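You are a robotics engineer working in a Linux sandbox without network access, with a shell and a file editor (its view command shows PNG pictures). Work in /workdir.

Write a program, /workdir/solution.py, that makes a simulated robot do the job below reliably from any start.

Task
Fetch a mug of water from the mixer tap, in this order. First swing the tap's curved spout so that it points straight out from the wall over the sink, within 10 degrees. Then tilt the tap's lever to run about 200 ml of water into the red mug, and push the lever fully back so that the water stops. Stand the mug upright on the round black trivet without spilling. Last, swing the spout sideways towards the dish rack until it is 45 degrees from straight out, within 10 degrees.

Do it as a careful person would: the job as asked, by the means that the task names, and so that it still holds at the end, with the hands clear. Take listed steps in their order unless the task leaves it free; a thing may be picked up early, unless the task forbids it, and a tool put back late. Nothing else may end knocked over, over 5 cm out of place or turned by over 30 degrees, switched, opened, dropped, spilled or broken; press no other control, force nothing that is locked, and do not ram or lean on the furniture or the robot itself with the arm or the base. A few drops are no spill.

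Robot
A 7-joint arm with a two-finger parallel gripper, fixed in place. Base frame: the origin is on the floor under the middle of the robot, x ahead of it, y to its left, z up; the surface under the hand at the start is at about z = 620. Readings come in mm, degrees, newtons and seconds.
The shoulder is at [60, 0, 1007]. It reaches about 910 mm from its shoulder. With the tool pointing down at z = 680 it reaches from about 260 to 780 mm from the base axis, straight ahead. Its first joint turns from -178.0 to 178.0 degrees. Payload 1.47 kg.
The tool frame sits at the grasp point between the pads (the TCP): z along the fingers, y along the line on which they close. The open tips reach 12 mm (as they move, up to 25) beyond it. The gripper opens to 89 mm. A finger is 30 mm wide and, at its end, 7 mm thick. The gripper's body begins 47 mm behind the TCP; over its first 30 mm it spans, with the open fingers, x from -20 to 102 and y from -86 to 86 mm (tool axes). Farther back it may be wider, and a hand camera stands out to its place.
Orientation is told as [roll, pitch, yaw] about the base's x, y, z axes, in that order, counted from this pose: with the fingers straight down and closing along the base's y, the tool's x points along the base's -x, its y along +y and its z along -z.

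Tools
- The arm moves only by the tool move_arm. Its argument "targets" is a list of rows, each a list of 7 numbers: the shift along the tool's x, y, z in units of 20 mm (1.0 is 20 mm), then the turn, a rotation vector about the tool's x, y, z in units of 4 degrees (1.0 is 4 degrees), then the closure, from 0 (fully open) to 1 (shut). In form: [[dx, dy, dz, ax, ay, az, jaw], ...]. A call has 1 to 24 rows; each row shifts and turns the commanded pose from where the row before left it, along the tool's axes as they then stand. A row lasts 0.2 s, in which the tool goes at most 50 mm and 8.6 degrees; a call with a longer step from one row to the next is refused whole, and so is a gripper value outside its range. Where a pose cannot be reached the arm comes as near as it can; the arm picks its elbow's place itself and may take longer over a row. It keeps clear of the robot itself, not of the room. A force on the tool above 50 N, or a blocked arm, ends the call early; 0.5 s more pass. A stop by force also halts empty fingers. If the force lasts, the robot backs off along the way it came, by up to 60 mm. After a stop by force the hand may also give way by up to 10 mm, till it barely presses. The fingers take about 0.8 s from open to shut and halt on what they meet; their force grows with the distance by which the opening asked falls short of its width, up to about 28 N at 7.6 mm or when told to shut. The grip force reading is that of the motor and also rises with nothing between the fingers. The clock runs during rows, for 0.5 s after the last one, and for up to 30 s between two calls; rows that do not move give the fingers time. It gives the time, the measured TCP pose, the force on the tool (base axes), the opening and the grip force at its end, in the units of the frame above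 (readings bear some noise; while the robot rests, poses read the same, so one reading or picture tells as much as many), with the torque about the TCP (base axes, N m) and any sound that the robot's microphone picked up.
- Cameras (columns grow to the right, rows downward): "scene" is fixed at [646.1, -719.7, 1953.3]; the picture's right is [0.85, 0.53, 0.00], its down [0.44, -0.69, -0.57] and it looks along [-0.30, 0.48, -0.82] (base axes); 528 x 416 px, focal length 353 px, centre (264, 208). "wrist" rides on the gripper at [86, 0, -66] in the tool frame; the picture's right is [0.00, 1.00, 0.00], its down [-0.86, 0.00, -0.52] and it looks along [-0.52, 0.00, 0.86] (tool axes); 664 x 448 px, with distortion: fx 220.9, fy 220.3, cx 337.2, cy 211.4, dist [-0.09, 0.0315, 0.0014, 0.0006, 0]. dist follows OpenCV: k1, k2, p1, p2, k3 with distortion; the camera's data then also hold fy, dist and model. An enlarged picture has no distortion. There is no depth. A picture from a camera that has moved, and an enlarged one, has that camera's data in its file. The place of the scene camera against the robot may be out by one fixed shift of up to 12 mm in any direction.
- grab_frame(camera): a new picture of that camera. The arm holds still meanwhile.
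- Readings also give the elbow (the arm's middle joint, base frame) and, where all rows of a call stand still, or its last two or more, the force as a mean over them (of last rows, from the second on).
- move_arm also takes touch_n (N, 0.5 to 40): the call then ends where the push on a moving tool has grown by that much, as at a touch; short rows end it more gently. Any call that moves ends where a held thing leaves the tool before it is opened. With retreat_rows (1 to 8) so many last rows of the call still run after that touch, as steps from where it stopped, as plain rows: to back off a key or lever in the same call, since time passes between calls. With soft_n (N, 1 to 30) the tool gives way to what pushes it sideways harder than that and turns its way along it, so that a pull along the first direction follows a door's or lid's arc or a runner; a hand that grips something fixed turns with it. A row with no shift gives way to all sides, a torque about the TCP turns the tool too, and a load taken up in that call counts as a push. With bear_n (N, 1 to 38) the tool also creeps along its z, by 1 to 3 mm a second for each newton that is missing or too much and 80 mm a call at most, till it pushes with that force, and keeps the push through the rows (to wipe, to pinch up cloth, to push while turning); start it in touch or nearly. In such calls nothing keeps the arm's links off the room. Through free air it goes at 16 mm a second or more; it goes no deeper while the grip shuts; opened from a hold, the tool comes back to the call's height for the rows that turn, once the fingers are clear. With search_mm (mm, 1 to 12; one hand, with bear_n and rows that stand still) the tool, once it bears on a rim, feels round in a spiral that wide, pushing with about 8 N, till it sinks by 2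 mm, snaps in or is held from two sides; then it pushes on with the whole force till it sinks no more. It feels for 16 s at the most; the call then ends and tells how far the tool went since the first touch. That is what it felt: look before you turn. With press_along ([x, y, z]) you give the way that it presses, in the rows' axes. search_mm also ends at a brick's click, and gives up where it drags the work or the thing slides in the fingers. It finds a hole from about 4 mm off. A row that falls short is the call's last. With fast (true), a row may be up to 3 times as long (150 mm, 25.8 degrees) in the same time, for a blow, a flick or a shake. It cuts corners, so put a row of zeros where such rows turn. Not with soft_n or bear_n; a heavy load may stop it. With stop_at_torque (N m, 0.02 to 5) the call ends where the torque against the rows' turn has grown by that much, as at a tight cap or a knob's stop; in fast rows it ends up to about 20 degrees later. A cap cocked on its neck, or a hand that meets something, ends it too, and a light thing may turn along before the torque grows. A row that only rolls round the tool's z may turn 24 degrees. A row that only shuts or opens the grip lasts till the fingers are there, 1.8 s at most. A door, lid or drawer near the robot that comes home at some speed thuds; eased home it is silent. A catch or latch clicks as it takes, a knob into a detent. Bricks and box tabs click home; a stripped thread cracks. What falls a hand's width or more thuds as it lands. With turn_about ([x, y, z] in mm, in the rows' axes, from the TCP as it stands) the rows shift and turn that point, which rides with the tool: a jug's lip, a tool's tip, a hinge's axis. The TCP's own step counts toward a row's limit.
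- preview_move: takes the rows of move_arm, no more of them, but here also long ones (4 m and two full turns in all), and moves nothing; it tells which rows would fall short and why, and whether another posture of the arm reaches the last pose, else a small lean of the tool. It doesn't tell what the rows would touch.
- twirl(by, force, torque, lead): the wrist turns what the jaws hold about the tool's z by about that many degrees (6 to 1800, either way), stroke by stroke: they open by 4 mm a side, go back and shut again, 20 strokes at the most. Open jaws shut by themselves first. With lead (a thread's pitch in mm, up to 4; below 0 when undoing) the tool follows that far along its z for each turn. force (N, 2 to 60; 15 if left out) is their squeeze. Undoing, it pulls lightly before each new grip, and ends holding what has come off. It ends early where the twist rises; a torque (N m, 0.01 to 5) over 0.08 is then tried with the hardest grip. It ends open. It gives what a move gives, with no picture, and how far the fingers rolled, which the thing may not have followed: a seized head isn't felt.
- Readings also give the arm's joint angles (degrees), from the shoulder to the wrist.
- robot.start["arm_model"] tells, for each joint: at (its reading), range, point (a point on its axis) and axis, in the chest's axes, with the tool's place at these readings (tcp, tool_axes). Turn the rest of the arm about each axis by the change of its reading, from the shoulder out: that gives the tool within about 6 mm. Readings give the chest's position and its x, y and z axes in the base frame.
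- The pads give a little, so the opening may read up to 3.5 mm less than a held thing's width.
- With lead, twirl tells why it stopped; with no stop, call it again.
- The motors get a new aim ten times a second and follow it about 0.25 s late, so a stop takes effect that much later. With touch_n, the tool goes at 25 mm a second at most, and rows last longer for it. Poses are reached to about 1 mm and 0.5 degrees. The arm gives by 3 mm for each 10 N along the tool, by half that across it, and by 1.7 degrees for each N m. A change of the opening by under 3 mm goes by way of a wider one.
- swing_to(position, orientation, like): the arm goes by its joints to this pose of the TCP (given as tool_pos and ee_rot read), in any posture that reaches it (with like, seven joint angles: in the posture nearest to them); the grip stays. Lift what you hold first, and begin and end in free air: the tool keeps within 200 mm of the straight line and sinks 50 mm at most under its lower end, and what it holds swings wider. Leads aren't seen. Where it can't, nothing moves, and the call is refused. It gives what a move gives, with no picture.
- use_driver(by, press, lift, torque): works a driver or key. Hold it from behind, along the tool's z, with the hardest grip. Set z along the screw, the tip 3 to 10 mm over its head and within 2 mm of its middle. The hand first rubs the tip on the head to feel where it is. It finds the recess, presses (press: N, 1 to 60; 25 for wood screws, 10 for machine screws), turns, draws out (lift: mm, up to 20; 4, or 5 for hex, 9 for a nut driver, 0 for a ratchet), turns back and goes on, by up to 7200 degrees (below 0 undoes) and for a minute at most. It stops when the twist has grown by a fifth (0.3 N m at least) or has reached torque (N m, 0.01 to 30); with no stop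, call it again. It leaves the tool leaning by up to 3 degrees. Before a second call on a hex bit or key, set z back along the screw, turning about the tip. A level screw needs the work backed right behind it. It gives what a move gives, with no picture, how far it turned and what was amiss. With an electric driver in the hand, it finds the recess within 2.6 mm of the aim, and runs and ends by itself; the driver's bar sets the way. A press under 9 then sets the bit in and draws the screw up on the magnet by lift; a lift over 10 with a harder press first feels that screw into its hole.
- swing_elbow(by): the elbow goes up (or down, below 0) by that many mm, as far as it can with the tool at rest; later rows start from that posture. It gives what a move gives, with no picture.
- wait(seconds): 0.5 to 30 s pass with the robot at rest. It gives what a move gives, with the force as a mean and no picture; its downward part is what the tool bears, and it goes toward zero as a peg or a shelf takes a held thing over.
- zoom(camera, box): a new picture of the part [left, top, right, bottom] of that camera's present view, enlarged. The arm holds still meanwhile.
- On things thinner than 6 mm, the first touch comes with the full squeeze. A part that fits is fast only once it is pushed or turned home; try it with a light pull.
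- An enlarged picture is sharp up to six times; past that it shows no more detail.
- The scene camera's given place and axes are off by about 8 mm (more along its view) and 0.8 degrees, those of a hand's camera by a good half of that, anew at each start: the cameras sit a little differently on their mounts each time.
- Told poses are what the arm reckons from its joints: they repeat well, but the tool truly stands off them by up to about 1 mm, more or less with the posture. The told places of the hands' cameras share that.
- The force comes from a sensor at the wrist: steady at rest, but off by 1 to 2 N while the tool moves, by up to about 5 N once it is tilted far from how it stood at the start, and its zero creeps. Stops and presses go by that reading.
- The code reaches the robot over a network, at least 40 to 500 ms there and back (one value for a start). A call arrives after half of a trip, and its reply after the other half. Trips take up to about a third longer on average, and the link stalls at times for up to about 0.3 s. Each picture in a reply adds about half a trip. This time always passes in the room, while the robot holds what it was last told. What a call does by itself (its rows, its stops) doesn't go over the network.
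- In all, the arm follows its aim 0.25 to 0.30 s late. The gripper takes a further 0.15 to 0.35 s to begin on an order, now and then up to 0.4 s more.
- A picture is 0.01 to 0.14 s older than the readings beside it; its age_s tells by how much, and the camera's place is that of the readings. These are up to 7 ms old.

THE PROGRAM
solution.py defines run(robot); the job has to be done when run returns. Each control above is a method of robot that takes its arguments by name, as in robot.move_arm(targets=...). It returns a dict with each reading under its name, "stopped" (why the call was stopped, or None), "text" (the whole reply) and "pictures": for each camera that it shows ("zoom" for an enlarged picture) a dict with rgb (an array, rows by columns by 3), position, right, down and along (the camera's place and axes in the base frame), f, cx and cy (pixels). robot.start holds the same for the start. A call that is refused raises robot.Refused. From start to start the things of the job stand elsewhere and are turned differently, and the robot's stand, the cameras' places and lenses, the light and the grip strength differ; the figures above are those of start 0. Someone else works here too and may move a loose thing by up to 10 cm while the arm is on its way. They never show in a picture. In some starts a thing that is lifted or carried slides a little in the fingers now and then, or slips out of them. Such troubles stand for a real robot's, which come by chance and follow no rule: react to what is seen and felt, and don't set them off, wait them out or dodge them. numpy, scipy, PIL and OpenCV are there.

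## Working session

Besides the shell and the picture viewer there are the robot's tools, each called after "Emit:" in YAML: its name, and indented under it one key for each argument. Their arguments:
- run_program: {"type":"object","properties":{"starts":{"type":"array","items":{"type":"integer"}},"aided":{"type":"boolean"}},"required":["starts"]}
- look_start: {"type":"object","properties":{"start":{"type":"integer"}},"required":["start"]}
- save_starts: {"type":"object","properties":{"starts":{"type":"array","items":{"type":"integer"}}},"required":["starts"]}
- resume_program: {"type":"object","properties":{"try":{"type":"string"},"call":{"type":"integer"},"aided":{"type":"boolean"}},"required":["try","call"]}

Start 0 reads:
t: 0.0
tool_pos: [320.5, -1.6, 1318.8]
ee_rot: [0.0, 0.0, 0.0]
wrist_force: [0.0, 0.0, 0.0]
wrist_torque: [0.0, 0.0, 0.0]
gripper_width: 88.7
finger_force: 0.1
joint angles: [86.8, -34.1, -35.3, 70.2, -27.5, 135.3, -143.9]
elbow: [82.9, -129.9, 1274.1]
chest position: [-0.2, 0.0, 1006.9]
chest axes: [[1.0, -0.0002, 0.0], [0.0002, 1.0, 0.0], [0.0, 0.0, 1.0]]
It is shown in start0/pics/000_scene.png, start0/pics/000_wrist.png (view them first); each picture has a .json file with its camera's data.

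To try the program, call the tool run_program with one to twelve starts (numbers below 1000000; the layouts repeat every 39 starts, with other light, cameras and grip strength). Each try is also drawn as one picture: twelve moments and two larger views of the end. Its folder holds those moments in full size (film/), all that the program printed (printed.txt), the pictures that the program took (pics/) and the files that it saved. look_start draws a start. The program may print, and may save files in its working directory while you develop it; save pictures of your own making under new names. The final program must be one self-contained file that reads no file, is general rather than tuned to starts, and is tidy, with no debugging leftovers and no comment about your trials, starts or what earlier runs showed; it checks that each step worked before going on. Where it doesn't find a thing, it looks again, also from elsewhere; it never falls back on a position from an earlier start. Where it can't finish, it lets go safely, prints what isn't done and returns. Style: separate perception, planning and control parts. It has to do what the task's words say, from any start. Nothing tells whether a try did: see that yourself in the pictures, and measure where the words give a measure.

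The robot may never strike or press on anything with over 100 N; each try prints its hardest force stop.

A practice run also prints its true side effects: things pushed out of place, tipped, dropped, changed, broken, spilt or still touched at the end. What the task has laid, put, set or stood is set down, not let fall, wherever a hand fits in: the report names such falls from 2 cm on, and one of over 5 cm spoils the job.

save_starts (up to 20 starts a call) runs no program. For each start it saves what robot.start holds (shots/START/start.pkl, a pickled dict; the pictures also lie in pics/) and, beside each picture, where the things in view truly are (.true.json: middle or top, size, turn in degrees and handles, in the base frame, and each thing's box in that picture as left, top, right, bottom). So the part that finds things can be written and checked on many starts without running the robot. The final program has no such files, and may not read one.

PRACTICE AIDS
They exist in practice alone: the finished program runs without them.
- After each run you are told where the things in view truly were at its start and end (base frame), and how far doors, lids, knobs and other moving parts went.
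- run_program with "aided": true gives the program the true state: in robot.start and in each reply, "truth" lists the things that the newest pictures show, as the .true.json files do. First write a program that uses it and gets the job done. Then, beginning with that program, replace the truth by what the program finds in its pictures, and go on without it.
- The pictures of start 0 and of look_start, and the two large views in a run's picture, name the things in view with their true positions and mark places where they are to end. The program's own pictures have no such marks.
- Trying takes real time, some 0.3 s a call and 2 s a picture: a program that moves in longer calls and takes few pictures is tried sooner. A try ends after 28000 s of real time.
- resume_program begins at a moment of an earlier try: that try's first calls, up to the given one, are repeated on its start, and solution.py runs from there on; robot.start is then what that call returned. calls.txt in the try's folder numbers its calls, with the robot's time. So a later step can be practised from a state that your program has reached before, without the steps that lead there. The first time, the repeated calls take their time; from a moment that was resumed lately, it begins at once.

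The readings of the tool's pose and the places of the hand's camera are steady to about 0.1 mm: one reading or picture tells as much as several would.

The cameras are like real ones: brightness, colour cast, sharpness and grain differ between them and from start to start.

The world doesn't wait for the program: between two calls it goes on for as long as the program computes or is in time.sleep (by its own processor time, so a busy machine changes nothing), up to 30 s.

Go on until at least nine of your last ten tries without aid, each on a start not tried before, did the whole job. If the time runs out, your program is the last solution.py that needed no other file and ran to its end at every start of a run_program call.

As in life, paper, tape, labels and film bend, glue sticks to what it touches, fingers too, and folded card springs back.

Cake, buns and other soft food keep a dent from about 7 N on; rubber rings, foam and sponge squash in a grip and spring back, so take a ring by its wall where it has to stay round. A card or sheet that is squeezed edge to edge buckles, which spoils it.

```bash
cd /workdir && ls -laR . | head -50 && cat start0/pics/*.json && nproc && free -g && python3 -c "import cv2, numpy, scipy; print(cv2.__version__, numpy.__version__, scipy.__version__)"; pip list 2>/dev/null
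```

```text
.:
total 16
drwxr-xr-x  4 agent agent 4096 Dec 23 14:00 .
drwxr-xr-x 22 root  root  4096 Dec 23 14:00 ..
drwxr-xr-x  2 agent agent 4096 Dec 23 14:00 pics
drwxr-xr-x  3 agent agent 4096 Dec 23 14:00 start0

./pics:
total 8
drwxr-xr-x 2 agent agent 4096 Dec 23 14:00 .
drwxr-xr-x 4 agent agent 4096 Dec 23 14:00 ..

./start0:
total 12
drwxr-xr-x 3 agent agent 4096 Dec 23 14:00 .
drwxr-xr-x 4 agent agent 4096 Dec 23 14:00 ..
drwxr-xr-x 2 agent agent 4096 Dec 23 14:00 pics

./start0/pics:
total 792
drwxr-xr-x 2 agent agent   4096 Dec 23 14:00 .
drwxr-xr-x 3 agent agent   4096 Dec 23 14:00 ..
-rw-r--r-- 1 agent agent    196 Jan  1  1970 000_scene.json
-rw-r--r-- 1 agent agent 352105 Jan  1  1970 000_scene.png
-rw-r--r-- 1 agent agent    267 Jan  1  1970 000_wrist.json
-rw-r--r-- 1 agent agent 442195 Jan  1  1970 000_wrist.png
{"position": [646.1, -719.7, 1953.3], "right": [0.8471, 0.5314, 0.0], "down": [0.4359, -0.6949, -0.5719], "along": [-0.3039, 0.4845, -0.8203], "f": 353.4, "cx": 264.0, "cy": 208.0, "age_s": 0.112}{"position": [233.9, -2.0, 1384.5], "right": [0.001, 1.0, 0.0013], "down": [0.8553, -0.0015, 0.5181], "along": [0.5181, 0.0006, -0.8553], "f": 220.9, "cx": 337.2, "cy": 211.4, "fy": 220.3, "dist": [-0.09, 0.0315, 0.0014, 0.0006, 0], "model": "radial", "age_s": 0.047}2
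               total        used        free      shared  buff/cache   available
Mem:               3           0           3           0           0           3
Swap:              0           0           0
4.12.0 2.3.5 1.16.1
```

View /workdir/start0/pics/000_scene.png

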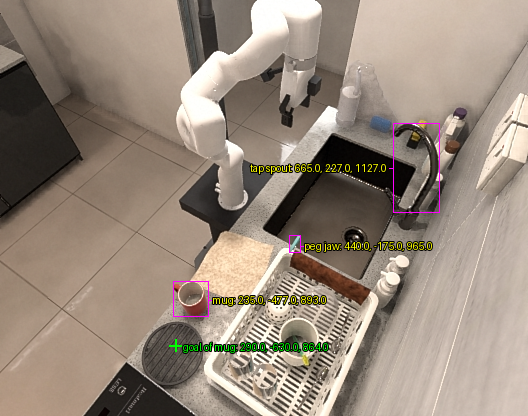

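View /workdir/start0/pics/000_wrist.png

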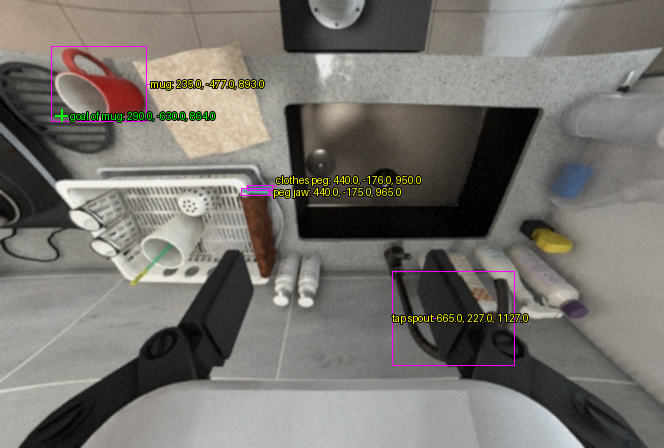

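Emit:
save_starts:
  starts: [0,1,2,3,4,5,6,7,8,9,10,11,12,13,14,15,16,17,18,19]

```text
shots/0: start.pkl, pics/000_scene.true.json, pics/000_wrist.true.json
shots/1: start.pkl, pics/000_scene.true.json, pics/000_wrist.true.json
shots/2: start.pkl, pics/000_scene.true.json, pics/000_wrist.true.json
shots/3: start.pkl, pics/000_scene.true.json, pics/000_wrist.true.json
shots/4: start.pkl, pics/000_scene.true.json, pics/000_wrist.true.json
shots/5: start.pkl, pics/000_scene.true.json, pics/000_wrist.true.json
shots/6: start.pkl, pics/000_scene.true.json, pics/000_wrist.true.json
shots/7: start.pkl, pics/000_scene.true.json, pics/000_wrist.true.json
shots/8: start.pkl, pics/000_scene.true.json, pics/000_wrist.true.json
shots/9: start.pkl, pics/000_scene.true.json, pics/000_wrist.true.json
shots/10: start.pkl, pics/000_scene.true.json, pics/000_wrist.true.json
shots/11: start.pkl, pics/000_scene.true.json, pics/000_wrist.true.json
shots/12: start.pkl, pics/000_scene.true.json, pics/000_wrist.true.json
shots/13: start.pkl, pics/000_scene.true.json, pics/000_wrist.true.json
shots/14: start.pkl, pics/000_scene.true.json, pics/000_wrist.true.json
shots/15: start.pkl, pics/000_scene.true.json, pics/000_wrist.true.json
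shots/16: start.pkl, pics/000_scene.true.json, pics/000_wrist.true.json
shots/17: start.pkl, pics/000_scene.true.json, pics/000_wrist.true.json
shots/18: start.pkl, pics/000_scene.true.json, pics/000_wrist.true.json
shots/19: start.pkl, pics/000_scene.true.json, pics/000_wrist.true.json
```

```bash
cd /workdir && ls -la shots/0 shots/0/pics && cat shots/0/pics/000_scene.true.json; echo; cat shots/0/pics/000_wrist.true.json; echo; python3 -c "
import pickle
s=pickle.load(open('shots/0/start.pkl','rb'))
for k,v in s.items():
    if k=='pictures':
        for c,p in v.items(): print(c,{a:(b if a!='rgb' else b.shape) for a,b in p.items()})
    else: print(k,v)
"
```

```text
shots/0:
total 1532
drwxr-xr-x  3 agent agent    4096 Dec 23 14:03 .
drwxr-xr-x 22 agent agent    4096 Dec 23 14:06 ..
drwxr-xr-x  2 agent agent    4096 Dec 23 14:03 pics
-rw-r--r--  1 agent agent 1554157 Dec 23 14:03 start.pkl

shots/0/pics:
total 812
drwxr-xr-x 2 agent agent   4096 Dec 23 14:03 .
drwxr-xr-x 3 agent agent   4096 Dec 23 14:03 ..
-rw-r--r-- 1 agent agent    196 Jan  1  1970 000_scene.json
-rw-r--r-- 1 agent agent 347269 Jan  1  1970 000_scene.png
-rw-r--r-- 1 agent agent    899 Jan  1  1970 000_scene.true.json
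-rw-r--r-- 1 agent agent    267 Jan  1  1970 000_wrist.json
-rw-r--r-- 1 agent agent 458001 Jan  1  1970 000_wrist.png
-rw-r--r-- 1 agent agent    926 Jan  1  1970 000_wrist.true.json
{"time_s": 0.0, "things": [{"name": "tap spout", "centre": [665.0, 227.0, 1127.0], "handles": [[579.0, 299.0, 1156.0]], "moves": "turns", "axis": [0.0, 0.0, 1.0], "pivot": [726.0, 176.0, 946.0], "now": -40.0, "shut_open": [0.0, 60.0], "box": [393, 123, 439, 212]}, {"name": "mug", "centre": [235.0, -477.0, 893.0], "size": [116.0, 78.0, 95.0], "yaw": -179.0, "tilt": 0, "foot_top_z": [846.0, 941.0], "handles": [[181.0, -479.0, 901.0]], "box": [173, 281, 208, 316]}, {"name": "trivet", "top": [290.0, -630.0, 864.0], "size": [122.0, 122.0], "yaw": -90.0}, {"name": "peg jaw", "centre": [440.0, -175.0, 965.0], "moves": "turns", "axis": [-1.0, 0.0, 0.0], "pivot": [440.0, -181.0, 958.0], "now": -1.8, "shut_open": [-12.0, 22.0], "box": [289, 235, 300, 252]}, {"name": "clothes peg", "centre": [440.0, -176.0, 950.0], "size": [62.0, 9.0, 10.0], "yaw": -90.0, "tilt": 1, "foot_top_z": [945.0, 955.0]}]}
{"time_s": 0.0, "things": [{"name": "tap spout", "centre": [665.0, 227.0, 1127.0], "handles": [[579.0, 299.0, 1156.0]], "moves": "turns", "axis": [0.0, 0.0, 1.0], "pivot": [726.0, 176.0, 946.0], "now": -40.0, "shut_open": [0.0, 60.0], "box": [392, 271, 514, 365]}, {"name": "mug", "centre": [235.0, -477.0, 893.0], "size": [116.0, 78.0, 95.0], "yaw": -179.0, "tilt": 0, "foot_top_z": [846.0, 941.0], "handles": [[181.0, -479.0, 901.0]], "box": [51, 46, 146, 121]}, {"name": "trivet", "top": [290.0, -630.0, 864.0], "size": [122.0, 122.0], "yaw": -90.0}, {"name": "peg jaw", "centre": [440.0, -175.0, 965.0], "moves": "turns", "axis": [-1.0, 0.0, 0.0], "pivot": [440.0, -181.0, 958.0], "now": -1.8, "shut_open": [-12.0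, 22.0], "box": [241, 188, 269, 195]}, {"name": "clothes peg", "centre": [440.0, -176.0, 950.0], "size": [62.0, 9.0, 10.0], "yaw": -90.0, "tilt": 1, "foot_top_z": [945.0, 955.0], "box": [247, 185, 272, 190]}]}
stopped None
text t: 0.0
tool_pos: [320.5, -1.6, 1318.8]
ee_rot: [0.0, 0.0, 0.0]
wrist_force: [0.0, 0.0, 0.0]
wrist_torque: [0.0, 0.0, 0.0]
gripper_width: 88.7
finger_force: 0.1
joint angles: [86.8, -34.1, -35.3, 70.2, -27.5, 135.3, -143.9]
elbow: [82.9, -129.9, 1274.1]
chest position: [-0.2, 0.0, 1006.9]
chest axes: [[1.0, -0.0002, 0.0], [0.0002, 1.0, 0.0], [0.0, 0.0, 1.0]]
t 0.0
tool_pos [320.5, -1.6, 1318.8]
ee_rot [0.0, 0.0, 0.0]
wrist_force [0.0, 0.0, 0.0]
wrist_torque [0.0, 0.0, 0.0]
gripper_width 88.7
finger_force 0.1
joint angles [86.8, -34.1, -35.3, 70.2, -27.5, 135.3, -143.9]
elbow [82.9, -129.9, 1274.1]
chest position [-0.2, 0.0, 1006.9]
chest axes [[1.0, -0.0002, 0.0], [0.0002, 1.0, 0.0], [0.0, 0.0, 1.0]]
scene {'position': array([ 646.1, -719.7, 1953.3]), 'right': array([0.8471, 0.5314, 0.    ]), 'down': array([ 0.4359, -0.6949, -0.5719]), 'along': array([-0.3039,  0.4845, -0.8203]), 'f': 353.4, 'cx': 264.0, 'cy': 208.0, 'age_s': 0.112, 'rgb': (416, 528, 3)}
wrist {'position': array([ 233.9,   -2. , 1384.5]), 'right': array([0.001 , 1.    , 0.0013]), 'down': array([ 0.8553, -0.0015,  0.5181]), 'along': array([ 5.181e-01,  6.000e-04, -8.553e-01]), 'f': 220.9, 'cx': 337.2, 'cy': 211.4, 'fy': 220.3, 'dist': array([-0.09  ,  0.0315,  0.0014,  0.0006,  0.    ]), 'model': 'radial', 'age_s': 0.047, 'rgb': (448, 664, 3)}
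arm_model {'at': [86.77, -34.11, -35.31, 70.15, -27.45, 135.31, -143.88], 'range': [[-175.0, 175.0], [-116.0, 118.0], [-175.0, 175.0], [-3.0, 181.0], [-175.0, 175.0], [-95.0, 178.0], [-175.0, 175.0]], 'point': [[60.0, 0.0, 0.0], [60.0, 0.0, 0.0], [50.7, -164.1, 242.6], [83.0, -130.4, 266.6], [259.0, -46.4, 558.6], [259.0, -46.4, 558.6], [320.5, -1.5, 461.7]], 'axis': [[0.0, 0.0, 1.0], [-0.9984, 0.0564, 0.0], [-0.0316, -0.5599, 0.8279], [-0.7877, 0.5238, 0.3242], [0.5679, 0.4137, 0.7116], [-0.589, 0.8081, 0.0003], [0.0006, 0.0008, -1.0]], 'slides': [False, False, False, False, False, False, False], 'tcp': [320.6, -1.4, 311.9], 'tool_axes': [[-1.0, 0.0005, -0.0006], [0.0005, 1.0, 0.0008], [0.0006, 0.0008, -1.0]]}
```

Emit:
save_starts:
  starts: [20,21,22,23,24,25,26,27,28,29,30,31,32,33,34,35,36,37,38]

```text
shots/20: start.pkl, pics/000_scene.true.json, pics/000_wrist.true.json
shots/21: start.pkl, pics/000_scene.true.json, pics/000_wrist.true.json
shots/22: start.pkl, pics/000_scene.true.json, pics/000_wrist.true.json
shots/23: start.pkl, pics/000_scene.true.json, pics/000_wrist.true.json
shots/24: start.pkl, pics/000_scene.true.json, pics/000_wrist.true.json
shots/25: start.pkl, pics/000_scene.true.json, pics/000_wrist.true.json
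shots/26: start.pkl, pics/000_scene.true.json, pics/000_wrist.true.json
shots/27: start.pkl, pics/000_scene.true.json, pics/000_wrist.true.json
shots/28: start.pkl, pics/000_scene.true.json, pics/000_wrist.true.json
shots/29: start.pkl, pics/000_scene.true.json, pics/000_wrist.true.json
shots/30: start.pkl, pics/000_scene.true.json, pics/000_wrist.true.json
shots/31: start.pkl, pics/000_scene.true.json, pics/000_wrist.true.json
shots/32: start.pkl, pics/000_scene.true.json, pics/000_wrist.true.json
shots/33: start.pkl, pics/000_scene.true.json, pics/000_wrist.true.json
shots/34: start.pkl, pics/000_scene.true.json, pics/000_wrist.true.json
shots/35: start.pkl, pics/000_scene.true.json, pics/000_wrist.true.json
shots/36: start.pkl, pics/000_scene.true.json, pics/000_wrist.true.json
shots/37: start.pkl, pics/000_scene.true.json, pics/000_wrist.true.json
shots/38: start.pkl, pics/000_scene.true.json, pics/000_wrist.true.json
```

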